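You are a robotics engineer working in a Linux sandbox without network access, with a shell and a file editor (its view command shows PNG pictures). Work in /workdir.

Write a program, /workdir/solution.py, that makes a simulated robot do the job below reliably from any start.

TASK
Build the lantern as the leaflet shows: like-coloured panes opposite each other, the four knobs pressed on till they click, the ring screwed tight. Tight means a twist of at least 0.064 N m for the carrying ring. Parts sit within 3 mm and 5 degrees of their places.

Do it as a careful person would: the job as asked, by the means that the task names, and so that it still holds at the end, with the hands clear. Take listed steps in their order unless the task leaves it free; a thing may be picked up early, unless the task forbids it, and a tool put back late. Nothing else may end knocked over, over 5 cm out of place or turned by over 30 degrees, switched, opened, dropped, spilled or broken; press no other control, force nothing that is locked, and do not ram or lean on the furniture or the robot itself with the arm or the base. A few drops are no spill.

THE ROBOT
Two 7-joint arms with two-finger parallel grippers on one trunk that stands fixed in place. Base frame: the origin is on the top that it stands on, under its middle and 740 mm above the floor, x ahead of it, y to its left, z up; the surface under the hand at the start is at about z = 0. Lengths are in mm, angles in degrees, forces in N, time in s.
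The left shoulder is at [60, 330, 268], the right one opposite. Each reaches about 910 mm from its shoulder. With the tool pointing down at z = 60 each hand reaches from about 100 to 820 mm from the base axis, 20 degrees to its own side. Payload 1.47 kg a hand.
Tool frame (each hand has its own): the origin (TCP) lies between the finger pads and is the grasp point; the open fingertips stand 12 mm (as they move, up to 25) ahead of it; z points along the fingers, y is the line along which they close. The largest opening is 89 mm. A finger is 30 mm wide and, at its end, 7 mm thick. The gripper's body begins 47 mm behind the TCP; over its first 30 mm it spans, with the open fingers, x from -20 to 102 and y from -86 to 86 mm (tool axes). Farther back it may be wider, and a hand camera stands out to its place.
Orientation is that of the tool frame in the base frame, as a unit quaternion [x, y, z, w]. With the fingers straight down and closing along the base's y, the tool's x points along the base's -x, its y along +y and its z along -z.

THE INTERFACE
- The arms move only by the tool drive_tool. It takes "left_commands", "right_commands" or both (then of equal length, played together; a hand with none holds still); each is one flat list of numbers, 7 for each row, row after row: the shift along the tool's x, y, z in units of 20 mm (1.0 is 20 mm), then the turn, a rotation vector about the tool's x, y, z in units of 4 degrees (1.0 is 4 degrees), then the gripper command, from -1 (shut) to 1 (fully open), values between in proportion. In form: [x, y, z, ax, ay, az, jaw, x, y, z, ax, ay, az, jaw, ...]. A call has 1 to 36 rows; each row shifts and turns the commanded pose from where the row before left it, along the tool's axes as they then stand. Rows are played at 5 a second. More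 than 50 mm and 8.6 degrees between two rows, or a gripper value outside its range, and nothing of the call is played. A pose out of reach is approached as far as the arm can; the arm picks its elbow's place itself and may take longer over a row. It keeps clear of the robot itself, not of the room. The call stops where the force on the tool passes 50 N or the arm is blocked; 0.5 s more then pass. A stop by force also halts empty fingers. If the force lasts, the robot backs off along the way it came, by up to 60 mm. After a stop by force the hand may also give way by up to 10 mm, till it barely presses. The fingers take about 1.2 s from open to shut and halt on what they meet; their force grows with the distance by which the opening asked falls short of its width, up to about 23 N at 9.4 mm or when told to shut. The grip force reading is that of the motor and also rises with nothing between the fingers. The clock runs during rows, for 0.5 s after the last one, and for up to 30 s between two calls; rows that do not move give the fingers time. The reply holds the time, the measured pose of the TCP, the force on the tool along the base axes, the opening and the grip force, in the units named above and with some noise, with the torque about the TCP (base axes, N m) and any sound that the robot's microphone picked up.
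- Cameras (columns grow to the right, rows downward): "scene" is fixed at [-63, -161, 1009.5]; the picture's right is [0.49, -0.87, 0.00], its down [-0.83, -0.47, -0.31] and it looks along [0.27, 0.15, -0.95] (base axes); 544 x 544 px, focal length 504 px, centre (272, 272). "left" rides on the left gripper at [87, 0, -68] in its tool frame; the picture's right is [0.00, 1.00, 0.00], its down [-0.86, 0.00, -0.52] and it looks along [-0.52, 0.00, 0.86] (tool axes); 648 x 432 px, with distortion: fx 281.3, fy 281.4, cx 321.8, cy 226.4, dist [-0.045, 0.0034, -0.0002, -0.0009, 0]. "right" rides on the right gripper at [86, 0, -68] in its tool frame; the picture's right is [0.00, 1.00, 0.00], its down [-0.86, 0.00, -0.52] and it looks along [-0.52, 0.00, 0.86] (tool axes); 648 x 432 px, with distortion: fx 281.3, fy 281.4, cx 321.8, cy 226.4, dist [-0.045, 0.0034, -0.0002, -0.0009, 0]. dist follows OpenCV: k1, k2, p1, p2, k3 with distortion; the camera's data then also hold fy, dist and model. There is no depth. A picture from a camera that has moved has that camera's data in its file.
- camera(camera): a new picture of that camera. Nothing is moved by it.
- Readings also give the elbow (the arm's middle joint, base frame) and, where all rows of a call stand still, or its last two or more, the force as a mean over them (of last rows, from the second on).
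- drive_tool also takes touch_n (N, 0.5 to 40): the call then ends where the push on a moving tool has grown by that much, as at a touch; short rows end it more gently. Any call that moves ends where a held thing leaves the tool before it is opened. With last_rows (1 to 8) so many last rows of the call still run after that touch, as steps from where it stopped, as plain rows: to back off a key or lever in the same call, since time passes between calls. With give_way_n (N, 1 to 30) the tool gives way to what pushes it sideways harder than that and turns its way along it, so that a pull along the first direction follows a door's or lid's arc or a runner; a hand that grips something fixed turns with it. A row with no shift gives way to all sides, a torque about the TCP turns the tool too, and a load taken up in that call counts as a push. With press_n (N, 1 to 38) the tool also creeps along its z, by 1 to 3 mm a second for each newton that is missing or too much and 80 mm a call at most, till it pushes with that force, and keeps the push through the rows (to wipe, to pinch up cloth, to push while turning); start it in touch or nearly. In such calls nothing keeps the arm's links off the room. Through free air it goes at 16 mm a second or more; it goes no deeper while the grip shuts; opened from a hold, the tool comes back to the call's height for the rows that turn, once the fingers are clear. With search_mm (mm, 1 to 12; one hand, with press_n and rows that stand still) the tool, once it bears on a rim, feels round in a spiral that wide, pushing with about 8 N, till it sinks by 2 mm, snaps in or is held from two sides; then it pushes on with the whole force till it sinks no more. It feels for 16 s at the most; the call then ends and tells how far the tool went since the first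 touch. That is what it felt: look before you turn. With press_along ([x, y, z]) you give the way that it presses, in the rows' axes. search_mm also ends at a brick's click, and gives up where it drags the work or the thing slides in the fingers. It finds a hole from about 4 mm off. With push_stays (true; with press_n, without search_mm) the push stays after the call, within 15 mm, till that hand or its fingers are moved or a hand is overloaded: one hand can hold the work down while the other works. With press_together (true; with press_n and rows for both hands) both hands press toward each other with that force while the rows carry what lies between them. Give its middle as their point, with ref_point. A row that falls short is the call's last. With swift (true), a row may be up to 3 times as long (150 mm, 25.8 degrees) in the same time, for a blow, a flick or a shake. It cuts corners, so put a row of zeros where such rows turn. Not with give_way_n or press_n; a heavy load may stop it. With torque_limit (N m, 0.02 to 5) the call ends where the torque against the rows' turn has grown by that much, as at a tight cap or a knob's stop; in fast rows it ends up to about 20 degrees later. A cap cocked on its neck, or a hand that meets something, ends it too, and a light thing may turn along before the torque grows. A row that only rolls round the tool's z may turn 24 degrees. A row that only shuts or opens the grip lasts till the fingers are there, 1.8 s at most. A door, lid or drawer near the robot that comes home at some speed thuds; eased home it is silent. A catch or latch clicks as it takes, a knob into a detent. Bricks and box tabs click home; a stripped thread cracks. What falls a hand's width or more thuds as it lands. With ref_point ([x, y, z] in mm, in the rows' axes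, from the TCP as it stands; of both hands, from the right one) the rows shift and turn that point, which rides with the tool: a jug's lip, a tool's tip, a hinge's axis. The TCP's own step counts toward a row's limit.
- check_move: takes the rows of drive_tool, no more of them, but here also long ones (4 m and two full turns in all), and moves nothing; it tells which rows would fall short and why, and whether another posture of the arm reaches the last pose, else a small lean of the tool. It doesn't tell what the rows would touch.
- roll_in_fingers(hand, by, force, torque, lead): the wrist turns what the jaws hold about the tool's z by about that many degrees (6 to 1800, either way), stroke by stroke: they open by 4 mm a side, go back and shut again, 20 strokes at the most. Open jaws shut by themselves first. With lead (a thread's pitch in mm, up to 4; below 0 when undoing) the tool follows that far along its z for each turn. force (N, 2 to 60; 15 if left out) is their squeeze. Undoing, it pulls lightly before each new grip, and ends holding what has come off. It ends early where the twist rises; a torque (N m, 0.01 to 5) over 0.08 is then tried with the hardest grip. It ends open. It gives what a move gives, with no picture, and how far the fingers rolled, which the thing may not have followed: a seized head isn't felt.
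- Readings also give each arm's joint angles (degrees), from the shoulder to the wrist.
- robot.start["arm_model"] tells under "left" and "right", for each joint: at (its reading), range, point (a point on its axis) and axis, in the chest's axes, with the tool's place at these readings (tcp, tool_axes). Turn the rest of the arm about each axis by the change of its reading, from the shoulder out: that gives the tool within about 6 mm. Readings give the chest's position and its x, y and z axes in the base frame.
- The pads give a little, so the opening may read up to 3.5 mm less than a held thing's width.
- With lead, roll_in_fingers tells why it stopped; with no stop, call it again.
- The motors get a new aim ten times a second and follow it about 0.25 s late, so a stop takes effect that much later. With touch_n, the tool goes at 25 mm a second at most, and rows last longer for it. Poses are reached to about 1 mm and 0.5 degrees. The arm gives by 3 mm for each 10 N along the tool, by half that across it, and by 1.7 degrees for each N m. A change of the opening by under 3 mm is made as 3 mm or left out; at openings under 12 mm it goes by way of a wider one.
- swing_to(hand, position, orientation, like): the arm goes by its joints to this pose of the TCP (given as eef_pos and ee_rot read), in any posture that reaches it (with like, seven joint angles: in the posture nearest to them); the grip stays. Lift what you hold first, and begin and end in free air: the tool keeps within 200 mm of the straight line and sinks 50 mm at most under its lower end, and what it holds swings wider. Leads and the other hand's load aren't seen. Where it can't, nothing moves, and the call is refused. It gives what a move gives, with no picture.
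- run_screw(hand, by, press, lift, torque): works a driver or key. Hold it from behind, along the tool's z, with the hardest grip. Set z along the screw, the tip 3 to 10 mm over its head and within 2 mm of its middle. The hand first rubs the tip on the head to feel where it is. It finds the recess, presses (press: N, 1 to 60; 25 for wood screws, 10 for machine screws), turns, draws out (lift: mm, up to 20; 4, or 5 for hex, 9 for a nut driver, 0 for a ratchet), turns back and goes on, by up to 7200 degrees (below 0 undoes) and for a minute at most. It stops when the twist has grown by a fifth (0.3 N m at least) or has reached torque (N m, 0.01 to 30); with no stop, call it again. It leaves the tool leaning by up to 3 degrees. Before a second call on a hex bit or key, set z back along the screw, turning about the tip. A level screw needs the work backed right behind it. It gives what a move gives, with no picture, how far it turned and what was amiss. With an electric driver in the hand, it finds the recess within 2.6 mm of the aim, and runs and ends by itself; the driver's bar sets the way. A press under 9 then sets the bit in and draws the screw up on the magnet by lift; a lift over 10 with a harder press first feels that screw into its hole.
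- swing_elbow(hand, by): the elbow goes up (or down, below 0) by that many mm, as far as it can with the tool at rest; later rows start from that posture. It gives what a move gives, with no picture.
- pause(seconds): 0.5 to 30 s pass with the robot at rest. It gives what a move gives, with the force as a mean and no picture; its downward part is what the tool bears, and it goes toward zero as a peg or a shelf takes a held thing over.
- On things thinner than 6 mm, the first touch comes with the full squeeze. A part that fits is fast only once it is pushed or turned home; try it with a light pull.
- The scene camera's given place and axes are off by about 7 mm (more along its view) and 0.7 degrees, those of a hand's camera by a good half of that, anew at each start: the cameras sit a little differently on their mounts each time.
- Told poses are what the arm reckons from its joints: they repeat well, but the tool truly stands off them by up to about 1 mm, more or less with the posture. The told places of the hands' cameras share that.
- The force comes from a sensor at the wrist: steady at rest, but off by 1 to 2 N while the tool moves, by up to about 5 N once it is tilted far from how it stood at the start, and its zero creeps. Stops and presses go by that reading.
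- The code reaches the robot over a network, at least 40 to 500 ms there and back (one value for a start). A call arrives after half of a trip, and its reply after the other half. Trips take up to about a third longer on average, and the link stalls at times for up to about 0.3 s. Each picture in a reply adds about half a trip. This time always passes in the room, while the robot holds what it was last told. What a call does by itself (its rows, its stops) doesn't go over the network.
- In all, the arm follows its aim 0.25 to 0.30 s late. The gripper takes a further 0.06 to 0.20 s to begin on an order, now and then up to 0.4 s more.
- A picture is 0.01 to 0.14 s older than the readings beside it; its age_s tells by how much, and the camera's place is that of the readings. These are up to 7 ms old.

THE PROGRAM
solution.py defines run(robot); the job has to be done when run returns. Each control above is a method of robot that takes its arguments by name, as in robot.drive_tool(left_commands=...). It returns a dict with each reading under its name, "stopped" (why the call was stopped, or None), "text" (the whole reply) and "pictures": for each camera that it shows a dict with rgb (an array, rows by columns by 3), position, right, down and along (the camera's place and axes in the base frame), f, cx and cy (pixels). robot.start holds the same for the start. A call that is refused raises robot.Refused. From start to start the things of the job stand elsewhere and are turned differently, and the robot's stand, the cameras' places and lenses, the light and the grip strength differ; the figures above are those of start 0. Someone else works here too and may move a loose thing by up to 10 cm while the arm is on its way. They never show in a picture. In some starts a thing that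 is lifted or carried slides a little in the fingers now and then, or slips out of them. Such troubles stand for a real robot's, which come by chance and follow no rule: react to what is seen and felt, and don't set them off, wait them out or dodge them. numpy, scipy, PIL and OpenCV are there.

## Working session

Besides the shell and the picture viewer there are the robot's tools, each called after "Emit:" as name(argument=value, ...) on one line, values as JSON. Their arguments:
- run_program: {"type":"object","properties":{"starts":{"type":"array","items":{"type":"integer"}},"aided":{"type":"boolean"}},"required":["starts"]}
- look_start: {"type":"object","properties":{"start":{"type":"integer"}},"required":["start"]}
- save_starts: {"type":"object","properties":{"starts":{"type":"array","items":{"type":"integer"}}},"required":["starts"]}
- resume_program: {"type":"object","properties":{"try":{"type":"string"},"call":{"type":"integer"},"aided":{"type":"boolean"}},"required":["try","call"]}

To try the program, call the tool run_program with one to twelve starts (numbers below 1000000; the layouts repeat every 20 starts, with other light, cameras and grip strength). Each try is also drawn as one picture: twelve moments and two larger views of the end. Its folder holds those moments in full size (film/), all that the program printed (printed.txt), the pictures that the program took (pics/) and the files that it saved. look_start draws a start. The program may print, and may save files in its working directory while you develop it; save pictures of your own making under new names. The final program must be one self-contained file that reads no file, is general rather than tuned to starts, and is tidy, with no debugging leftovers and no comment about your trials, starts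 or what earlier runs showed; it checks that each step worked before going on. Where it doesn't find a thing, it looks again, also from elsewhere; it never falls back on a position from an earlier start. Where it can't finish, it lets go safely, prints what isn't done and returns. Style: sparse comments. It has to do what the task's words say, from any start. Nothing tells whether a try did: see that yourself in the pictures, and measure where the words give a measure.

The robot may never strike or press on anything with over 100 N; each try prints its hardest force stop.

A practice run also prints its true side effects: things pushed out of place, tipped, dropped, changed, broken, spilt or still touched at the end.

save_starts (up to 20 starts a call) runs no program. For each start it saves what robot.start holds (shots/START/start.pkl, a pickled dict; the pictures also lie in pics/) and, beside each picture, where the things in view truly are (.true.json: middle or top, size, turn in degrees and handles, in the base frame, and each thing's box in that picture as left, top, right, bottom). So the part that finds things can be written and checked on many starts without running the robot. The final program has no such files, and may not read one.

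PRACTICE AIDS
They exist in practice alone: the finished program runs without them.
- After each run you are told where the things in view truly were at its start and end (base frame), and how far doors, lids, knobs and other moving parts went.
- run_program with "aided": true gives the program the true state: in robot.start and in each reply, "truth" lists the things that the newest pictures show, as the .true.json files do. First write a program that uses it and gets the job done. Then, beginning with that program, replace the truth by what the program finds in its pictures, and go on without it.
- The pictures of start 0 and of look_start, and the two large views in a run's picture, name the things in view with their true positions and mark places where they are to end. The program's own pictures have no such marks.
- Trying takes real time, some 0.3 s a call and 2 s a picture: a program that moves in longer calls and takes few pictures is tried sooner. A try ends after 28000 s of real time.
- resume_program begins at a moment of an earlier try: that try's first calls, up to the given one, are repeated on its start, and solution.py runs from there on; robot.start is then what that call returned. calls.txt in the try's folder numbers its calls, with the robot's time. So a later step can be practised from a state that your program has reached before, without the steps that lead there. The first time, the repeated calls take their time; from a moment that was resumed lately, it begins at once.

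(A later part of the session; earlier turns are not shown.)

```bash
cd /workdir; cat src/p5.py
```

```text
# ---------------------------------------------------------------- the table and what stands on it

FELT = 12
FELT_EDGES = rectangle((-114, 114), (-354, 354), FELT, 8)
POST_HOLES = [shift(70, 170 + 50 * i, 16) for i in range(4)]
PANE_SLOTS = [shift(40, -163 - 50 * i, 16.3) for i in range(4)]
ROOF_REST = shift(-50, 250, 20)
PEGS = [(85, -85)] + [(-63, -150 - 50 * i) for i in range(4)]
LEAFLET_LEAN = turn(y=28.7)
LEAFLET_EDGES = placed(LEAFLET_LEAN, np.vstack(
    [line((0, -210, 1), (0, 210, 1), 8)] + [line((0, y, 1), (0, y, 200), 8) for y in (-210, 210)]))
COUNTS = {BURNER: 1, KNOB: 4, RING: 1}
WORK_AREA = (40, 680), (-620, 680)


def from_above(views, material, z, step, boxes=()):
    """A material's map on one level: the mean over the pictures that show each place."""
    x, y = (np.arange(*limits, step) for limits in WORK_AREA)
    points = grid(x, y, [z]).reshape(len(x), len(y), 3)
    total, count = 0, 0
    for view in views:
        pixels = view.project(points)
        shown = view.inside(pixels) & (view.sample(view.map('dark'), pixels) < 0.5)
        total = total + shown * view.sample(view.map(material), pixels)
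        count = count + shown
    values = total / np.maximum(count, 1)
    for box in boxes:
        values[box.distance(points) < 0] = -1
    return values.astype(np.float32), points


def best_match(values, points, shape, radius, yaws):
    """The flat pose at which the weights shape(x, y) agree best with the map, and how well, up to 1."""
    step = points[1, 0, 0] - points[0, 0, 0]
    side = np.arange(-(radius // step), radius // step + 1) * step
    best = -np.inf, None
    for yaw in yaws:
        weights = shape(*moved(turn(z=-yaw), grid(side, side, [0])).T[:2]).reshape(len(side), -1).astype(np.float32)
        match = cv2.filter2D(values, -1, weights / np.abs(weights).sum(), borderType=cv2.BORDER_CONSTANT)
        at = np.unravel_index(np.argmax(match), match.shape)
        if match[at] > best[0]:
            best = match[at], flat(*points[at][:2], 0, yaw)
    return best[1], best[0]


def framed(half_x, half_y, band):
    def shape(x, y):
        out = np.maximum(np.abs(x) - half_x, np.abs(y) - half_y)
        return (out < 0) * 1.0 - (out >= 0) * (out < band)
    return shape


def find_tray(views):
    pose, match = best_match(*from_above(views, 'felt', FELT, 4), framed(114, 354, 20), 400, range(-16, 17))
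    pose, matched = fit_pose(views, FELT_EDGES, pose, [6, 6, 0.01, 0.01, 0.01, 1], (4, 3, 2, 2))
    if match < 0.2 or matched < 0.08:
        raise Failed('the tray is not seen')
    return pose


def find_leaflet(views):
    def front(x, y):
        return (np.abs(y) < 210) * (np.abs(x) < 14) * np.sign(x) - (np.abs(np.abs(y) - 220) < 10) * (np.abs(x - 5) < 5)

    pose, match = best_match(*from_above(views, 'white', 0, 3), front, 240, range(-24, 25))
    if match < 0.3:
        return None
    return fit_pose(views, LEAFLET_EDGES, pose, [5, 15, 0.01, 0.01, 0.01, 2], (10, 6, 4, 2))[0]


def four_holes(view, place):
    """The flat pose near a place at which one picture shows dark holes at the four corners, and how clearly."""
    side = span(-100, 100, 1)
    points = (grid(side, side, [0]) + place).reshape(len(side), len(side), 3)
    pixels = view.project(points)
    light = np.log(view.sample(view.image, pixels)[..., 1] + 4)
    holes = cv2.morphologyEx(light, cv2.MORPH_BLACKHAT, np.ones((15, 15), np.uint8)).clip(0, 0.5) * view.inside(pixels)
    holes = cv2.GaussianBlur(holes.astype(np.float32), (0, 0), 2.5)
    best = 0, np.eye(4)
    for yaw in np.arange(0, 90, 1.5):
        corners = np.round(moved(turn(z=yaw), [(43 * i, 43 * j, 0) for i, j in CORNERS])).astype(int)
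        match = np.sort([holes[65 + x:136 + x, 65 + y:136 + y] for x, y, _ in corners], 0)[:3].mean(0)
        x, y = np.unravel_index(np.argmax(match), match.shape)
        if match[x, y] > best[0]:
            best = match[x, y], flat(*points[65 + x, 65 + y], yaw)
    return best[1], best[0]


def fit_plate(views, place, edges, height):
    """Fits the plinth's or the roof's top plate, which may lie tilted over the tray's edge."""
    fits = []
    for view in views:
        pose, clarity = four_holes(view, place)
        if clarity > 0.08:
            ray = (pose[:3, 3] - view.origin) / (view.origin[2] - place[2])
            for drop in (0, 6, 12, 18):
                start = raised(shift(*ray * drop) @ pose, -height)
                start = fit_pose([view], edges, start, [4, 4, 3, 5, 5, 2], (4, 3, 2))[0]
                fits.append(fit_pose(views, edges, start, [3, 3, 4, 3, 3, 2], (4, 3, 2, 2)))
    return max(fits, key=lambda fit: fit[1], default=(None, 0))


class Scene:
    """What is known of the table: the tray, the leaflet and every part."""

    def __init__(self, bases):
        self.tray = self.leaflet = None
        self.parts, self.berth = [], (100, 195)
        self.stand = [cylinder(np.eye(4), 62, 0, 230), cylinder(shift(-20), 60, 0, 1100)]
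        self.bases = [cylinder(shift(*base[:2]), 72, 0, 335) for base in bases]

    def of(self, kind, *states):
        return [part for part in self.parts if part.kind is kind and (not states or part.state in states)]

    def small_parts(self):
        return [part for kind in SMALL for part in self.of(kind, 'loose')]

    def standing(self, without=()):
        return [part for part in self.parts if part.state not in ('held', 'lost') and part not in without]

    def backdrop(self):
        return [] if self.leaflet is None else [Box(self.leaflet @ LEAFLET_LEAN, (0, 150), (-210, 210), (0, 302))]

    def furniture(self):
        boxes = self.stand + self.bases + self.backdrop()
        if self.tray is not None:
            boxes += [Box(self.tray, (-5, 85), (-335, -141), (0, 32)), Box(self.tray, (55, 85), (149, 346), (0, 32))]
            boxes += [Box(self.tray, (-100, 0), (y - 5, y + 5), (0, 20)) for y in (225, 275)]
            boxes += [cylinder(self.tray @ shift(*peg), 2.5, 0, 24) for peg in PEGS]
        return boxes

    def ground(self):
        tray = [] if self.tray is None else [Box(self.tray, (-120, 120), (-360, 360), (-20, FELT))]
        return tray + [block(np.eye(4), 2000, -500, 0)]

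    def things(self, without=()):
        return self.furniture() + [box for part in self.standing(without) for box in part.boxes()]

    def other_arm(self, hand):
        return [cylinder(shift(*hand.base[:2] * (1, -1)), *self.berth, 340)] if hand else []

    def obstacles(self, without=(), hand=None):
        return self.ground() + self.things(without) + self.other_arm(hand)

    def arm_room(self, hand, joints):
        """By how much the forearm and wrist stay clear in these postures; the robot itself may be passed more closely."""
        middles, radii = hand.arm.balls(joints)
        others = [box for box in self.ground() + self.things() if box not in self.stand + self.bases]
        return min(clearance(middles, radii, others, 10), clearance(middles, radii * 0 + 45, self.stand + self.other_arm(hand), 10))

    def later(self, kind, site):
        """The scene as it will be when a small part's turn has come, with a wide berth round the other arm."""
        later = copy(self)
        later.berth = 122, 0
        if kind is BURNER:
            later.parts = self.standing(self.of(PLINTH)) + [Part(PLINTH, site)]
        else:
            later.parts = self.of(KNOB, 'loose') + self.of(RING, 'loose') + [Part(LANTERN, site)]
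        return later

    def height(self):
        return max([140] + [moved(part.pose, part.kind.points)[:, 2].max() for part in self.standing()])

    def from_edge(self, place):
        """How far a place lies outside the tray's edge; below 0 on the tray."""
        x, y, _ = np.abs(moved(inverse(self.tray), place))
        return max(x - 120, y - 360)

    def level(self, place):
        return FELT if self.from_edge(place) < 0 else 0

    def stock_racks(self):
        for kind, places in ((POST, POST_HOLES), (PANE, PANE_SLOTS), (ROOF, [ROOF_REST])):
            self.parts += [Part(kind, self.tray @ place, state='racked') for place in places]

    def find_plate(self, views, kind):
        """The pose of the plinth or the roof, or None."""
        edges, height = (PLINTH_EDGES, PLINTH_HEIGHT) if kind is PLINTH else (ROOF_EDGES, 3)
        others = [block(part.pose, 75, -100, 100) for part in self.standing(self.of(kind)) if part.kind in (PLINTH, ROOF)]
        values, points = from_above(views, 'brass', FELT + height, 2, others + self.furniture() * (kind is PLINTH))
        pose, match = best_match(values, points, framed(57, 57, 24), 116, range(0, 90, 6))
        place = pose[:3, 3] + UP * (FELT + height + 8 * (kind is ROOF))
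        pose, matched = fit_plate(self.best_views(views, place, self.of(kind))[:3], place, edges, height)
        log(kind.name, match, matched, pose is not None and ps(pose))  #D
        return pose if match > 0.3 and matched > 0.3 else None

    def best_views(self, views, place, without=()):
        """The pictures that show a place, those from the most nearly above and most freely first."""
        around, boxes = np.vstack([circle(10, 4, 6), circle(22, 4, 6)]) + place, self.things(without)
        seen = [(view.shows(around, boxes).mean(), view) for view in views]
        rank = [(length(view.origin - place) / share ** 2, view) for share, view in seen if share > 0.4]
        return [view for _, view in sorted(rank, key=lambda entry: entry[0])]

    def evidence(self, view, without=()):
        """Maps of where a picture shows loose brass or copper; 0 where a known thing is in the way."""
        known = self.bases + self.backdrop() + [box for part in self.standing(without) for box in part.boxes()]
        shown = ~view.hidden(known, 2.5) & ~view.hidden(view.fingers(), 0)
        border = view.hidden([Box(self.tray, (x, x), (-357, 357), (11, 11)) for x in (-117, 117)]
                             + [Box(self.tray, (-117, 117), (y, y), (11, 11)) for y in (-357, 357)], 3.5)
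        brass = np.where(border, ramp(view.map('gold'), 0.6, 1.0) - 0.4, view.map('brass'))
        return {'brass': brass * shown, 'copper': view.map('copper') * shown}

    def find_small(self, views, without=()):
        """The small parts in the pictures that are not yet known, the clearest first."""
        maps = {view: self.evidence(view, without) for view in views}
        found = []
        for material in ('copper', 'brass'):
            tried = []
            for place in spots({view: maps[view][material] for view in views}):
                pair = self.best_views(views, place, without)[:2]
                if (not pair or any(length(place - other) < 12 for other in tried)
                        or any(box.distance(place) < 5 for part in found for box in part.boxes())):
                    continue
                tried.append(place)
                best = None
                for kind in (KNOB, RING) if material == 'brass' else (BURNER,):
                    patches = [Patch(view, kind, place, maps[view][material], 12 + kind.half.max()) for view in pair]
                    part = self.identify(patches, place)
                    if part is not None and (best is None or part.score > 1.3 * best.score):
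                        best = part
                found += [best] if best else []
        return distinct(found)

    def take_stock(self, views):
        """Gives the small parts that are lost or not yet known the places where the pictures show them."""
        found = self.find_small(views)
        for kind, count in COUNTS.items():
            self.parts += [Part(kind, None, state='lost') for _ in range(count - len(self.of(kind)))]
            for part, seen in zip(self.of(kind, 'lost'), [part for part in found if part.kind is kind]):
                part.pose, part.leaning, part.state = seen.pose, seen.leaning, 'loose'
                tlog(views, part)  #D

    def tell_colours(self, views):
        """Marks the two redder panes as red."""
        def redness(pane):
            points, boxes = moved(pane.pose, grid(span(-26, 26, 3), [0], span(30, 82, 3))), self.things([pane])
            values = [view.sample(view.map('red'), view.project(points))[0][view.shows(points, boxes)] for view in views
                      if abs(moved(inverse(pane.pose), view.origin)[1]) > 60]
            if not sum(map(len, values)):
                raise Failed('a pane is not seen')
            log('  redness', np.mean(np.concatenate(values)))  #D
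            return np.mean(np.concatenate(values))

        for pane in sorted(self.of(PANE), key=redness)[2:]:
            pane.red = True

    def identify(self, patches, place):
        """The part as the patches show it, or None."""
        kind = patches[0].kind
        near_edge = abs(self.from_edge(place)) < 14 + 2 * kind.half.max()
        levels = (0, FELT) if near_edge else (self.level(place),)
        fits = [refine(patches, guess.pose, False) for level in levels for guess in guesses(patches[0], place, level, False)[:2]]
        part = max(fits, key=lambda fit: fit.score)
        if min(patch.fill(part.pose) for patch in patches) < 0.15 * (not near_edge):
            return None
        floor = self.level(part.middle)
        sunk = abs(moved(part.pose, kind.points)[:, 2].min() - floor) > 3
        starts = [part] + guesses(patches[0], place, 0 if near_edge else floor, True)[:3]
        free = max((refine(patches, start.pose, True) for start in starts), key=lambda fit: fit.score)
        flat_score = part.score  #D
        if len(patches) > 1 and (sunk or free.score > 1.1 * part.score):
            part, part.leaning = free, True
        fill, contrast = np.mean([(patch.fill(part.pose), patch.contrast(part.pose)) for patch in patches], 0)
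        log('  ident', kind.name, part.middle, ps(part.pose)[-20:], 'lean', part.leaning, '%.0f/%.0f fill %.2f con %.2f' % (flat_score, free.score, fill, contrast))  #D
        filled = fill > (0.2 if kind is BURNER else 0.5)
        return part if filled and contrast > 0.8 and -4 < part.middle[2] - floor < 45 else None


def spots(maps):
    """Places where the pictures agree that the material lies on the table or the tray, the strongest first."""
    x, y = (np.arange(*limits, 2) for limits in WORK_AREA)
    best = np.full((len(x), len(y)), -1.0)
    heights = np.zeros(best.shape)
    for z in (8, 20, 30):
        points = grid(x, y, [z]).reshape(len(x), len(y), 3)
        total, count = 0, 0.3
        for view, values in maps.items():
            pixels = view.project(points)
            weight = view.inside(pixels) * (view.origin[2] / length(points - view.origin)) ** 6
            seen = view.sample(values, pixels)
            total, count = total + weight * seen, count + weight * np.abs(seen)
        blobs = cv2.GaussianBlur(total / count, (0, 0), 2)
        heights[blobs > best] = z
        best = np.maximum(best, blobs)
    found = []
    while best.max() > 0.1 and len(found) < 40:
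        i, j = np.unravel_index(np.argmax(best), best.shape)
        found.append(np.array([x[i], y[j], heights[i, j]]))
        cv2.circle(best, (int(j), int(i)), 7, -1, -1)
    return found


def distinct(parts):
    """The best of each group of sightings that overlap."""
    kept = []
    for part in sorted(parts, key=lambda part: -part.score):
        if all(min(box.distance(part.middle) for box in other.boxes()) > 4 for other in kept):
            kept.append(part)
    return kept
```

```bash
cd /workdir; cat src/p6.py src/p7.py
```

```text
# ---------------------------------------------------------------- grasps

Grasp = namedtuple('Grasp', 'tool held width opening cost')

# A standing part: how far down its axis the fingertips go, its width there and the opening to come with.
UPRIGHT = {PLINTH: (38.8, 41, 54), BURNER: (16, 42, 56), POST: (75, 14, 32), PANE: (56, 3, 22), ROOF: (42, 24, 44),
           KNOB: (7.5, 16, 28), RING: (23, 6, 26)}
# A lying part: the place on its axis to hold it by, its offset in the fingers and how far they reach past it.
# The first hold leaves the part's foot free, so that it can be fitted.
LYING = {BURNER: [(25, 0, 9)], KNOB: [(13, -7, 5.8)], RING: [(30, 0, 4.2), (6, 10, 5.5)]}


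def upright_grasps(part):
    tip, width, opening = UPRIGHT[part.kind]
    grasps = []
    for lean in (0, 14, -14) if part.kind is ROOF else (0,):
        held = turn(x=180) @ shift(z=-fingertip(width)) @ turn(y=lean) @ shift(z=-tip)
        if part.kind is PLINTH:
            # The jaws seat best on the boss midway between the multiples of 30 degrees.
            ways = [(part.pose, held @ turn(z=yaw)) for yaw in range(15, 360, 30)]
        else:
            ways = [(part.pose @ turn(z=yaw), held) for yaw in range(0, 360, part.kind.period)]
        grasps += [Grasp(pose @ inverse(held), held, width, opening, abs(lean) / 3) for pose, held in ways]
    return grasps


def grasp_from_above(part, place, offset, depth, skew, lean, cant, slack, cost):
    frame = flat(*moved(part.pose, (0, 0, place)), heading(part.pose[:3, 2]) + 180 + skew)
    frame = frame @ turn(y=lean) @ turn(x=cant) @ DOWN @ shift(-offset)
    x, y, z = moved(inverse(frame) @ part.pose, part.kind.points).T
    y = y[(np.abs(x) < 16) & (z < depth + 3)]
    width = np.ptp(y)
    tool = frame @ shift(0, y.min() + width / 2, depth - fingertip(width))
    return Grasp(tool, inverse(tool) @ part.pose, width, width + slack, cost)


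def fitting_grasps(part):
    """Grasps in which the part can go straight to its seat, the best first."""
    if part.upright:
        yield from upright_grasps(part)
    elif part.kind is BURNER:
        for cost, (lean, cant) in enumerate(product((-30, -15, -42, 0), (0, -12, 12))):
            yield grasp_from_above(part, *LYING[BURNER][0], 0, lean, cant, 14, cost)
    elif not part.leaning and abs(tilt(part.pose) - part.kind.lying[0]) < 10:
        for slack in (11, 6):
            yield grasp_from_above(part, *LYING[part.kind][0], 0, 0, 0, slack, 11 - slack)


@lru_cache(None)
def variations():
    """Ways of coming at a part, each with its cost, the plainest first."""
    skews = {0: 0, 22: 3.5, 45: 10, 68: 12, 90: 9, 112: 12, 135: 10, 158: 3.5}
    ways = product(skews, (0, 180), (0, 14, -14, 28, -28, 42, -42), (0, 14, -14), (0, 7, -7, 11, -11), (0, 2, 3.5), (11, 6))
    return sorted((skews[skew] + abs(lean) / 7 + abs(cant) / 4 + offset ** 2 / 40 + less * 1.5 + (11 - slack) * 0.6,
                   skew - half_turn, lean, cant, offset, less, slack) for skew, half_turn, lean, cant, offset, less, slack in ways)


def any_grasps(part):
    """Grasps that will do for laying the part down elsewhere, the best first."""
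    if part.upright:
        yield from upright_grasps(part)
    for cost, skew, lean, cant, offset, less, slack in variations():
        for place, shifted, depth in LYING[part.kind]:
            by_socket = part.kind is RING and shifted
            aside = offset / 3 + shifted * np.cos(np.radians(skew)) if by_socket else offset
            grasp = grasp_from_above(part, place, aside, depth - less, skew, lean, cant, slack, cost)
            if grasp.width < 26 if by_socket else not (part.kind is RING and part.leaning and abs(skew) != 90):
                yield grasp


# ---------------------------------------------------------------- routes

Route = namedtuple('Route', 'hand top near goal joints cost grasp', defaults=[None])


def cloud_of(opening, kind=None, held=None):
    """The gripper's points in the tool frame, with those of its load."""
    points, room = gripper_cloud(round(opening))
    if kind is None:
        return points, room
    return np.vstack([points, moved(held, kind.cloud)]), np.r_[room, np.zeros(len(kind.cloud))]


def room_along(poses, cloud, boxes, least=-np.inf):
    room = 40
    for pose in poses:
        room = clearance(moved(pose, cloud[0]), cloud[1], boxes, room)
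        if room < least:
            break
    return room


def follow(scene, hand, joints, poses):
    """The posture in which the arm ends when it follows the poses from a posture, or None."""
    path = [joints]
    for pose in poses:
        reached = hand.arm.solve(pose, path[-1], 12)
        if not len(reached) or np.abs(reached[0] - path[-1]).max() > 40:
            return None
        path.append(reached[0])
    return path[-1] if scene.arm_room(hand, path[1:]) >= 0 else None


def plan_route(scene, hand, goal, opening, back, load=(), without=(), slanted=False, least=0.8):
    """The way down from flying height to a pose by way of a pose near it, or None.

    load is (kind, pose in the tool frame); it is kept clear from the near pose up.
    """
    boxes = scene.obstacles(without, hand)
    bare, loaded = cloud_of(opening), cloud_of(opening, *load)
    room = room_along([goal], bare, boxes)
    postures = hand.postures(goal) if room >= least else []
    axis = -goal[:3, 2]
    inward = UP + 0.5 * turn(z=heading(np.array([340, 0]) - goal[:2, 3]))[:3, 0]
    ways = [(UP, UP)] + [(axis, UP), (axis, axis)] * bool(slanted and 0.5 < axis[2] < 0.99) + [(UP, inward)]
    for first, second in ways if postures else ():
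        near = shift(*first * back) @ goal
        rise = max(10, scene.height() + 40 - moved(near, loaded[0])[:, 2].min())
        top = shift(*second * rise / second[2]) @ near
        if (room_along(along(goal, near, 12), bare, boxes, least) < least
                or room_along(along(near, top, 25), loaded, boxes, 3) < 3 or room_along([top], loaded, boxes) < 12
                or first is axis and room_along(along(goal, near, 12)[1:], loaded, boxes, 0) < 0):
            continue
        for posture in postures[:3]:
            joints = follow(scene, hand, posture, through([goal, near, top], 60))
            if joints is not None and not hand.bars(goal, joints):
                cost = hand.arm.strain(posture)[0] + hand.effort(joints) + 2 * max(0, 2 - room)
                return Route(hand, top, near, goal, joints, cost)
    return None


def easiest(routes, batch=6, shunned=()):
    """The routes that exist, sorted by their cost a few at a time; those like a shunned one come last."""
    def fresh(route):
        failures = sum(alike(route.goal, other.goal) for other in shunned)
        if failures:
            stale.append(route._replace(cost=route.cost + 10 * failures))
        return not failures

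    stale, routes = [], filter(fresh, filter(None, routes))
    while some := list(islice(routes, batch)):
        yield from sorted(some, key=lambda route: route.cost)
    yield from sorted(stale, key=lambda route: route.cost)


def pick_routes(scene, hands, part, grasps, least=0.8):
    boxes = scene.obstacles([part])
    back = {POST: 64, PANE: 55, ROOF: 55}.get(part.kind, 50)
    for grasp in grasps:
        if grasp.opening < 88 and all(room_along([grasp.tool], cloud_of(opening), boxes) >= least
                                      for opening in (grasp.width, grasp.opening)):
            for hand in hands:
                load = () if part.kind is PLINTH else (part.kind, grasp.held)
                route = plan_route(scene, hand, grasp.tool, grasp.opening, back, load, [part], part.kind in SMALL, least)
                if route:
                    yield route._replace(cost=route.cost + grasp.cost, grasp=grasp)


# How a part goes into its seat: how far above it the two first meet, from how far above the seat is looked at,
# how far short the part may stop, the push that tells a touch and the opening that lets go.
Fit = namedtuple('Fit', 'entry hover slack touch release')
FITS = {BURNER: Fit(6, 40, 3.5, 5, 58), POST: Fit(16, 48, 7, 7, 32), PANE: Fit(94, 128, 5.5, 6, 22),
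        ROOF: Fit(14, 110, 6, 7, 44), KNOB: Fit(10, 34, 3.5, 5, 28), RING: Fit(10, 34, 3.5, 5, 48)}


def seat_routes(scene, hand, kind, held, seat):
    for yaw in range(0, 360, kind.period if kind in (POST, PANE, ROOF) else 15):
        yield plan_route(scene, hand, seat @ turn(z=yaw) @ inverse(held), FITS[kind].release, FITS[kind].hover, (kind, held))


def press_routes(scene, hands, knob):
    """Routes that bring shut fingers onto a knob's tip: their side if the tool is level already, else their end."""
    tip = moved(knob.pose, UP * 26)
    ways = [(hand, hand.aim, (-15, 0, fingertip(0) - 12)) for hand in hands if hand.aim[2, 0] > 0.98]
    ways += [(hand, turn(z=yaw) @ DOWN, (0, 3.5, fingertip(0))) for yaw in range(0, 360, 45) for hand in hands]
    for hand, tool, contact in ways:
        goal = shift(*(tip - moved(tool, contact))) @ tool
        route = plan_route(scene, hand, goal, 0, 16, without=[knob])
        yield route and route._replace(grasp=Grasp(goal, inverse(goal) @ knob.pose, 0, 0, 0))


def vantages(scene, hands, place, distance, load=()):
    """Routes to poses from which a camera looks at a place."""
    for farther, lean in ((0, 8), (30, 20), (70, 31), (130, 20), (200, 31)):
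        for yaw, hand in product(range(0, 360, 45), hands):
            tool = flat(*place, yaw) @ turn(y=lean) @ DOWN
            tool = tool @ shift(*-moved(CAMERA, (0, 0, distance + farther)))
            eye = moved(tool, CAMERA[:3, 3])
            if not any(box.hides(eye, place + UP * 8 - eye, 0, 0.85) for box in scene.things()):
                route = plan_route(scene, hand, tool, 89, 0, least=10)
                yield route and route._replace(cost=route.cost + farther / 10)


def rest_routes(scene, later, takers, hand, opening):
    """Routes that lay a hand's load down where each of the takers could later pick it up for fitting."""
    kind, pose = hand.part.kind, hand.part.pose
    slope, height = (0, kind.half[2]) if hand.part.upright else kind.lying
    places = grid(span(170, 510, 20), span(-420, 420, 20), [25])
    free = np.min([box.distance(places) for box in scene.things() + later.things()], 0)
    costs = np.minimum(free, 110) / -40 + length(places - hand.pose[:3, 3]) / 400 + np.abs(places[:, 1]) / 300
    costs += [1.5 * (scene.level(place) == 0) + 99 * (abs(scene.from_edge(place)) < 32) for place in places]
    points, room = cloud_of(opening, kind, hand.held)
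    costs += 99 * (free < 42)
    while costs.min() < 50:
        place = places[np.argmin(costs)]
        costs[length(places - place) < 35] = 99
        for direction in range(0, 360, 45):
            laid = Part(kind, kind.pose((*place[:2], scene.level(place) + height), direction, slope))
            if not all(any(pick_routes(later, [taker], laid, islice(fitting_grasps(laid), 4), 1.1)) for taker in takers):
                continue
            for share in (1, 0.6, 0):
                tool = turn(z=direction) @ turn(y=share * (slope - tilt(pose))) @ turn(z=-heading(pose[:3, 2])) @ pose @ inverse(hand.held)
                tool[:3, 3] += laid.middle - moved(tool @ hand.held, kind.middle)
                tool = raised(tool, scene.level(place) + 1 - (moved(tool, points)[:, 2] - room).min())
                if moved(tool @ hand.held, kind.points)[:, 2].min() < scene.level(place) + 7:
                    route = plan_route(scene, hand, tool, opening, 45, (kind, hand.held))
                    yield route and route._replace(cost=route.cost + 5 * (1 - share))


# ---------------------------------------------------------------- moving the hands

# Where to feel for a seat: across the fingers and along their closing line.
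PROBES = [(0, 0)] + [point[:2] for radius, count in ((2.3, 6), (4.4, 10))
                     for point in sorted(circle(radius, 0, count), key=lambda point: abs(point[1]))]


class Crew:
    """Moves the two hands about the scene, one at a time."""

    def __init__(self, robot):
        self.hands = [Hand(robot, 'left'), Hand(robot, 'right')]
        self.scene = Scene([hand.base for hand in self.hands])
        self.route, self.sweeps = None, 0
        SCENE[0] = self.scene  #D

    def loaded(self):
        return next((hand for hand in self.hands if hand.part), None)

    def cloud(self, hand, sag=0):
        """The hand's points, with its load sunk so far in the fingers."""
        load = (hand.part.kind, shift(z=sag * (hand.part.kind in (POST, PANE))) @ hand.held) if hand.part else ()
        return cloud_of(max(0, hand.opening), *load)

    def move(self, hand, pose, **options):
        hand.go(pose, **options)
        if hand.stopped:
            raise Failed(f'the {hand.name} hand was stopped ({hand.stopped})')

    def leave(self, hand):
        """Goes back up the way that the hand came."""
        while hand.way_out:
            self.move(hand, hand.way_out[0], step=40)
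            hand.way_out.pop(0)

    def fly(self, hand, pose, joints):
        """Swings to a pose at flying height, by way of higher postures if need be."""
        self.leave(hand)
        boxes, cloud = self.scene.obstacles(hand=hand), self.cloud(hand)
        high = hand.postures(flat(340, 230 * hand.side, 440, 135 * hand.side) @ DOWN)[0]
        lifted = [np.r_[high[:4], wrist[4:]] for wrist in (hand.joints, (hand.joints + joints) / 2, joints)]
        aside = hand.postures(hand.parking)[0]
        ways = [[aside]] + [[np.r_[aside[:6], roll]] for roll in (hand.joints[6], joints[6], 0)]
        if not flipped(hand.joints) and not flipped(joints):
            ways = [lifted[1:2], [high], lifted[::2], [lifted[0], high, lifted[2]]] + ways[:1]
        ends = [hand.joints, joints]
        least = min(10, room_along(hand.arm.forward(ends)[0], cloud, boxes) - 1)
        least_for_arm = min(0, self.scene.arm_room(hand, ends) - 3)
        for stops in [[]] + ways:
            legs = zip([hand.joints, *stops], [*stops, joints])
            path = np.vstack([np.linspace(a, b, int(np.abs(a - b).max() / 4) + 2) for a, b in legs])
            if (room_along(hand.arm.forward(path)[0], cloud, boxes, least) >= least
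                    and self.scene.arm_room(hand, path) >= least_for_arm):
                if all(map(hand.swing, stops)) and hand.swing(joints, pose):
                    return True
                if hand.stopped:
                    raise Failed(f'the {hand.name} hand was stopped ({hand.stopped})')
        log('   no flight', hand.joints, joints)  #D
        return False

    def park(self, hand):
        if not hand.parked:
            hand.parked = any(self.fly(hand, hand.parking, joints) for joints in hand.postures(hand.parking)[:3])
            if not hand.parked:
                raise Failed(f'the {hand.name} hand cannot get out of the way')

    def cuts_across(self, route):
        """Whether the hand can go straight on to the route's near pose."""
        hand = route.hand
        return (hand.way_out and length(rotation_between(hand.aim, route.near)) < 100 and apart(hand.aim, route.near) < 330
                and all(room_along(along(hand.aim, route.near, 15), self.cloud(hand, sag), self.scene.obstacles(hand=hand), least)
                        >= least for sag, least in ((0, 6), (27, 0)))
                and follow(self.scene, hand, hand.joints, along(hand.aim, route.near, 60) + [route.goal]) is not None
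                and hand.can_go(route.near, route.goal, route.near, route.top))

    def approach(self, routes):
        """Takes a hand to the near pose of the first of the routes that works."""
        for route in islice(routes, 12):
            hand, self.route = route.hand, route
            log(' route', hand.name, 'cost %.1f' % route.cost, ps(route.goal), route.joints.round())  #D
            self.park(next(other for other in self.hands if other is not hand))
            hand.parked = False
            direct = self.cuts_across(route)
            if direct:
                self.move(hand, route.near, step=40, wait=1)
            elif not (self.fly(hand, route.top, route.joints) and hand.can_go(route.near, route.goal)):
                hand.barred.append(route)
                continue
            hand.way_out = [route.top]
            if hand.part is None:
                hand.open(route.grasp.opening if route.grasp else 89)
            if not direct:
                self.move(hand, route.near, wait=1)
            if apart(hand.pose, route.near) < 4:
                return route
        raise Failed('no hand can get there')

    def views_of(self, place, count, distance=175, hands=None):
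        """Pictures of a place from different sides."""
        def sight(eye):
            return (eye - place) / length(eye - place)

        routes = list(islice(filter(None, vantages(self.scene, hands or self.hands, place, distance)), 14))
        views = []
        while len(views) < count and (routes or not views):
            routes.sort(key=lambda route: route.cost + route.hand.effort(route.joints))
            views.append(self.approach(routes).hand.look('view'))
            routes = [route for route in routes if sight(moved(route.goal, CAMERA[:3, 3])) @ sight(views[-1].origin) < 0.9]
        return views

    def sweep(self):
        """Pictures of the whole table from straight above, from other places than the last times."""
        dx, dy = ((0, 0), (-60, -70), (70, 60), (-60, 60), (70, -70))[self.sweeps % 5]
        self.sweeps += 1
        views = []
        for hand in sorted(self.hands, key=lambda hand: hand.parked):
            for x, y in ((250, 80), (250, 250), (250, 420), (410, 420), (410, 250), (410, 80)):
                tool = flat(x + dx, (y + dy) * hand.side, self.scene.height() + 180, 90 * hand.side) @ turn(y=31) @ DOWN
                route = plan_route(self.scene, hand, tool @ shift(*-CAMERA[:3, 3]), 89, 0, least=5)
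                if route:
                    with suppress(Failed):
                        views.append(self.approach([route]).hand.look('sweep'))
        if not views:
            raise Failed('no hand can look over the table')
        return views

    def ease(self, hand, rest):
        """Backs off until the force on the tool is as it was at rest."""
        hand.aim = hand.pose
        for _ in range(4):
            if length(hand.force - rest) > 2:
                hand.go(shift(*(hand.force - rest) * (0.2, 0.2, 0.42)) @ hand.aim, step=3, wait=1)
                hand.aim = hand.pose

    def press(self, hand, force, rest):
        """Presses straight down for a moment."""
        hand.drive(hand.still(8), press_n=force, press_along=(-UP @ hand.pose[:3, :3]).tolist())
        self.ease(hand, rest)

    def lower(self, hand, goal, fit):
        """Lowers the load into its seat; where it meets a rim, it lifts the load and tries beside it."""
        rest, edge = hand.force, np.inf
        for across, aside in PROBES:
            seat = shift(*(np.cross(UP, goal[:3, 1]) * across + goal[:3, 1] * aside)) @ goal
            hand.go(raised(seat, fit.entry + 4 if edge == np.inf else edge + 4), step=5, touch_n=fit.touch)
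            if not hand.stopped:
                hand.go(raised(seat, fit.entry - 6), step=2, touch_n=fit.touch)
            if not hand.stopped:
                hand.go(raised(seat, -8), step=3.5, touch_n=fit.touch)
            short = hand.pose[2, 3] - goal[2, 3]
            log('  probe %.1f %.1f short by %.1f' % (across, aside, short), hand.force - rest)  #D
            if 2 < short < fit.entry - 2.5:
                self.press(hand, 11, rest)
                short = hand.pose[2, 3] - goal[2, 3]
                log('  pressed, short by %.1f' % short)  #D
            if -fit.slack - 2 < short < min(fit.slack, edge - fit.entry / 3):
                return
            edge = max(short, min(edge - 1, fit.entry))
            self.move(hand, raised(hand.aim, edge + 4 - short), step=4)
            if not max(-fit.slack, fit.entry - 20) < short < fit.entry + 8:
                break
        raise Failed(f'the {hand.part.kind.name} does not go into its seat')

    def let_go(self, hand, opening, state):
        hand.part.pose, hand.part.state = hand.pose @ hand.held, state
        hand.part = None
        hand.grip(opening)
        self.move(hand, between(hand.aim, hand.way_out[0], min(1, 25 / max(1, apart(hand.aim, hand.way_out[0])))), step=8)
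        self.move(hand, hand.way_out[0], wait=1)
        hand.way_out.pop(0)
```

```bash
cd /workdir; cat src/p8.py
```

```text
# ---------------------------------------------------------------- finding things

EDGES = {PLINTH: PLINTH_EDGES, POST: POST_EDGES, ROOF: ROOF_EDGES}
TOP_EDGES = {PLINTH: PLINTH_EDGES, POST: POST_TOP_EDGES, PANE: PANE_TOP_EDGES, ROOF: ROOF_EDGES}
# How far a part may be off in the fingers: the reach of the search and the spread of the fit.
PLAY = {POST: ((0, 0, 34), (0.1, 0.1, 5, 0.02, 0.02, 0.1)), ROOF: ((3, 0, 8), (1.5, 0.5, 3, 1, 2, 3))}
LEANS = [(0, 0), (9, 0), (-9, 0), (0, 9), (0, -9)]


class Scout(Crew):
    """Finds the parts with the hands' cameras and keeps track of them."""

    def __init__(self, robot):
        super().__init__(robot)
        self.plinth, self.surveyed = None, False

    def survey(self):
        scene = self.scene
        for hand in self.hands:
            self.leave(hand)
            hand.open(89)
            views = [hand.look('fingers')]
            hand.grip(35)
            matched = calibrate_on_fingers(hand.lens, views + [hand.look('fingers')])
            log('fingers', matched, hand.lens.fix)  #D
        views = self.sweep()
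        scene.parts = []
        scene.tray, scene.leaflet = find_tray(views), find_leaflet(views)
        scene.stock_racks()
        pose = scene.find_plate(views, PLINTH)
        if pose is None:
            raise Failed('the plinth is not seen')
        self.plinth = Part(PLINTH, pose)
        scene.parts.append(self.plinth)
        for hand in sorted(self.hands, key=lambda hand: hand.parked):
            views += self.calibrate(hand)
        scene.parts = [self.plinth]
        scene.tray = find_tray([view.place() for view in views])
        scene.stock_racks()
        scene.tell_colours(views)
        scene.take_stock(views)
        self.surveyed = True
        log('tray', ps(scene.tray), 'leaflet', scene.leaflet is not None and ps(scene.leaflet))  #D

    def calibrate(self, hand):
        before = hand.lens.fix
        for distance in (190, 215, 240):
            views = self.views_of(moved(self.plinth.pose, UP * PLINTH_HEIGHT), 3, distance, [hand])
            pose = self.scene.find_plate(views, PLINTH)
            if pose is not None:
                self.plinth.pose = pose
                pose, matched = calibrate_on_plinth(hand.lens, views, pose)
                log('calibrated', hand.name, matched, hand.lens.fix, ps(pose))  #D
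                if matched > 0.5:
                    self.plinth.pose = pose
                    return views
            hand.lens.fix = before
        raise Failed(f'the {hand.name} camera does not show the plinth well')

    def search(self, part):
        """Looks for a lost part: around where it was, then everywhere."""
        for place in [None] if part.sought or part.pose is None else [np.r_[part.middle[:2], 20], None]:
            part.sought = True
            views = self.sweep() if place is None else self.views_of(place, 3, 290)
            if part.kind in (PLINTH, ROOF):
                pose = self.scene.find_plate(views, part.kind)
                if pose is not None:
                    part.pose, part.state = pose, 'loose'
            else:
                self.scene.take_stock(views)
            if part.state != 'lost':
                return

    def inspect(self, part):
        """Finds from two close pictures how a small part lies."""
        place = part.middle
        views = self.views_of(place, 2)
        patches = [Patch(view, part.kind, place, self.scene.evidence(view, [part])[part.kind.material]) for view in views]
        found = self.scene.identify(patches, place)
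        if found is None:
            part.lose(part.pose)
            raise Failed(f'the {part.kind.name} is no longer where it was')
        part.pose, part.leaning, part.inspected = found.pose, found.leaning, True
        tlog(views[-1], part)  #D

    def sight(self, view, part, pose):
        """Where a picture shows a part that is expected at a pose; None if it is not there."""
        if part.kind is BURNER and part.upright:
            pose, matched = seek_bowl(view, pose, (5, 5, 0), [(0, 0)])
        elif part.kind in SMALL:
            patch = Patch(view, part.kind, moved(pose, part.kind.middle), self.scene.evidence(view, [part])[part.kind.material], 8)
            pose = refine([patch], pose, False).pose
            log('  sight', part.kind.name, ps(pose), 'fill %.2f con %.2f' % (patch.fill(pose), patch.contrast(pose)))  #D
            return pose if patch.fill(pose) > (0.2 if part.kind is BURNER else 0.45) and patch.contrast(pose) > 0.8 else None
        else:
            boxes = self.scene.things([part] * (part.kind is POST))
            pose, matched = seek_pose(view, EDGES[part.kind], pose, (5, 5, 0), [2.5, 2.5, 0.9, 0.1, 0.1, 1], boxes)
        log('  sight', part.kind.name, ps(pose), 'matched %.2f' % matched)  #D
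        return pose if matched > 0.35 else None

    def sight_load(self, hand, view):
        """Corrects how the load sits in the fingers, where the picture shows it clearly."""
        kind, pose = hand.part.kind, view.tool @ hand.held
        if kind is BURNER:
            pose, quality = seek_bowl(view, pose, (3, 3, 4), LEANS)
        elif kind in SMALL:
            mirrored = view.map('dark').clip(0) * (view.map('felt') < 0) * 1.3 - 1
            behind = self.scene.backdrop() + [box for part in self.scene.standing() for box in part.boxes()]
            values = np.maximum(view.map(kind.material), mirrored) * ~view.hidden(view.fingers(), 0) * ~view.hidden(behind, 3)
            patch, pivot = Patch(view, kind, moved(pose, kind.middle), values), shift(z=20)

            def posed(step):
                return view.tool @ pivot @ nudged(np.eye(4), [step[0], step[3], step[1], 0, 3 * step[2], 0]) @ inverse(pivot) @ hand.held

            pose = fit_outline([patch], posed, 4, np.array([0.15, 1.5, 0.8, 6])).pose
            quality = patch.fill(pose)
        elif kind is PANE:
            pose, quality = seek_pane(view, pose), 1
        else:
            pose, quality = seek_pose(view, EDGES[kind], pose, *PLAY[kind], Part(kind, pose).boxes() if kind is ROOF else ())
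        log('  load', kind.name, (inverse(view.tool) @ pose - hand.held)[:3, 3], rotation_between(hand.held, inverse(view.tool) @ pose), 'q %.2f' % quality)  #D
        if quality > 0.38:
            hand.held = inverse(view.tool) @ pose
        tlog(view, Part(kind, view.tool @ hand.held, state='held'))  #D

    def sight_lantern(self, hand, view):
        """Corrects the place of the lantern from the topmost parts that a picture shows of it."""
        built = self.scene.of(ROOF, 'fitted') or [self.plinth] + self.scene.of(POST, 'fitted')
        frame = self.plinth.pose
        edges = np.vstack([placed(inverse(frame) @ part.pose, TOP_EDGES[part.kind]) for part in built])
        boxes = self.scene.things() + (Part(hand.part.kind, view.tool @ hand.held).boxes() if hand.part else [])
        if view.shows(moved(frame, edges[:, :3]), boxes).sum() < 30:
            return
        fits = []
        for reach, yaw in ((5, 0), (25, 0), (25, 4), (25, -4), (25, 8), (25, -8)):
            if not any(matched > 0.4 for _, matched in fits):
                fits.append(seek_pose(view, edges, frame @ turn(z=yaw), (reach, reach, 0), [2.5, 2.5, 0.9, 0.1, 0.1, 1], boxes))
        pose, matched = fits[-1] if fits[-1][1] > 0.4 else fits[0]
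        log('  lantern', (pose - frame)[:3, 3], '%.1f matched %.2f' % (rotation_between(frame, pose)[2], matched), len(fits))  #D
        if matched < 0.25:
            if all(part.state != 'fitted' for part in self.scene.standing([self.plinth])):
                self.plinth.lose(frame)
            raise Failed('the lantern is not seen where it stood')
        change = flat(*pose[:2, 3], FELT, heading(pose[:3, 0])) @ inverse(frame)
        for part in self.scene.parts:
            if part.state == 'fitted':
                part.pose = change @ part.pose

    def confirm(self, hand, part):
        """Checks that a part sits where it was put, from elsewhere too if the first picture doesn't show it."""
        for views in (lambda: [hand.look('done_' + part.kind.name)],
                      lambda: self.views_of(moved(part.pose, 2 * part.kind.middle), 2, 150, [hand])):
            for view in views():
                tlog(view, part)  #D
                if part.kind is BURNER:
                    pose, matched = seek_bowl(view, part.pose, (5, 5, 0), LEANS)
                else:
                    pose, matched = seek_pose(view, TOP_EDGES[part.kind], part.pose, (3, 3, 0), [1.5, 1.5, 0.9, 0.1, 0.1, 1],
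                                              self.scene.things())
                log('  verify', (pose - part.pose)[:3, 3], 'tilt %.1f matched %.2f' % (tilt(pose), matched))  #D
                if matched > 0.35:
                    if part.kind is BURNER and (tilt(pose) > 5 or apart(pose, part.pose) > 3.5):
                        part.pose, part.state, part.inspected = pose, 'loose', True
                        raise Failed('the burner sits askew')
                    return
        part.lose(part.pose)
        raise Failed(f'the {part.kind.name} is not in its seat')


# ---------------------------------------------------------------- picking up and laying down

class Porter(Scout):
    """Takes parts up and puts them down."""

    def __init__(self, robot):
        super().__init__(robot)
        self.site, self.shunned = None, []

    def routes_to(self, part, grasps, batch=6, keep=None):
        """Routes for picking a part up; the more attempts have failed, the tighter they may be."""
        least = max(-1.0, 0.8 - 0.4 * max(0, len(self.shunned) - 1))
        return easiest(filter(keep, pick_routes(self.scene, self.hands, part, grasps, least)), batch, self.shunned)

    def reach(self, route, part):
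        """Brings the open fingers from the route's near pose around a part."""
        hand, goal = route.hand, part.pose @ inverse(route.grasp.held)
        goal[2, 3] = route.goal[2, 3]
        near = shift(*(route.near - route.goal)[:3, 3]) @ goal
        if room_along(along(goal, near, 12), cloud_of(route.grasp.opening), self.scene.obstacles([part])) < -1.2:
            raise Failed(f'the {part.kind.name} needs another grasp')
        self.move(hand, near)
        hand.way_out.insert(0, near)
        self.move(hand, between(near, goal, 0.35), step=15)
        hand.go(goal, step=4, touch_n=5)
        if apart(hand.pose, goal) > 3:
            part.inspected = False
            raise Failed(f'the fingers meet something on the way to the {part.kind.name}')
        if hand.stopped:
            hand.go(between(hand.aim, near, 0.02))
        return goal

    def grab(self, part, routes, bound_for):
        """Shuts a hand on a part, where it is seen just before."""
        route = self.approach(routes)
        hand, grasp = route.hand, route.grasp
        part.pose = grasp.tool @ grasp.held
        if part.kind is not PANE:
            view = hand.look('grab_' + part.kind.name)
            pose = self.sight(view, part, part.pose)
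            if pose is None and not (part.kind is POST and part.state == 'racked'):
                part.lose(part.pose)
                raise Failed(f'the {part.kind.name} is no longer where it was')
            part.pose = part.pose if pose is None else pose
            tlog(view, part)  #D
        goal = self.reach(route, part)
        hand.grip(0)
        hand.drive(hand.still(1))
        if not max(1.5, grasp.width - 5 if bound_for else 4) < hand.opening < grasp.width + 4:
            part.inspected = False
            if hand.opening < 1.5 and part.kind not in SMALL:
                part.lose(part.pose)
            hand.grip(grasp.opening)
            raise Failed(f'the fingers missed the {part.kind.name}')
        hand.part, hand.bound_for, part.state = part, bound_for, 'held'
        hand.held = inverse(hand.pose) @ goal @ grasp.held
        hand.held[1, 3] = grasp.held[1, 3]
        return hand

    def pick(self, part, routes, bound_for=None):
        hand = self.grab(part, routes, bound_for)
        self.move(hand, between(hand.aim, hand.way_out[0], 0.4), step=5)
        self.move(hand, hand.way_out[0], step=15, wait=1)
        hand.way_out.pop(0)
        if bound_for and part.kind in (KNOB, RING):
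            self.sight_load(hand, hand.look('held_' + part.kind.name))

    def pick_anyhow(self, part):
        """Picks a small part up so that it can be laid down elsewhere; False if no hand can take it."""
        if not any(self.routes_to(part, any_grasps(part), 1)):
            return False
        if not part.inspected:
            self.inspect(part)
        self.pick(part, self.routes_to(part, any_grasps(part), 4))
        return True

    def lay_down(self, hand, takers):
        """Lays a small part on a free place where the takers, or else any hand, can pick it up for fitting."""
        part, opening = hand.part, hand.opening + 14
        later = self.scene.later(part.kind, self.site)
        routes = (easiest(rest_routes(self.scene, later, hands, hand, opening), 3, self.shunned) for hands in (takers, [hand]))
        route = self.approach(chain.from_iterable(routes))
        hand.way_out.insert(0, route.near)
        self.move(hand, raised(route.goal, 22), step=15)
        hand.go(raised(route.goal, -2), step=2.5, touch_n=3)
        part.inspected, part.leaning, part.handy = False, False, True
        self.let_go(hand, opening, 'loose')

    def put_back(self, hand):
        """Returns a post, a pane or the roof to its rack."""
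        part = hand.part
        route = self.approach(easiest(seat_routes(self.scene, hand, part.kind, hand.held, part.home), 4, self.shunned))
        hand.way_out.insert(0, route.near)
        self.lower(hand, route.goal, FITS[POST])
        self.let_go(hand, FITS[part.kind].release, 'racked')
```

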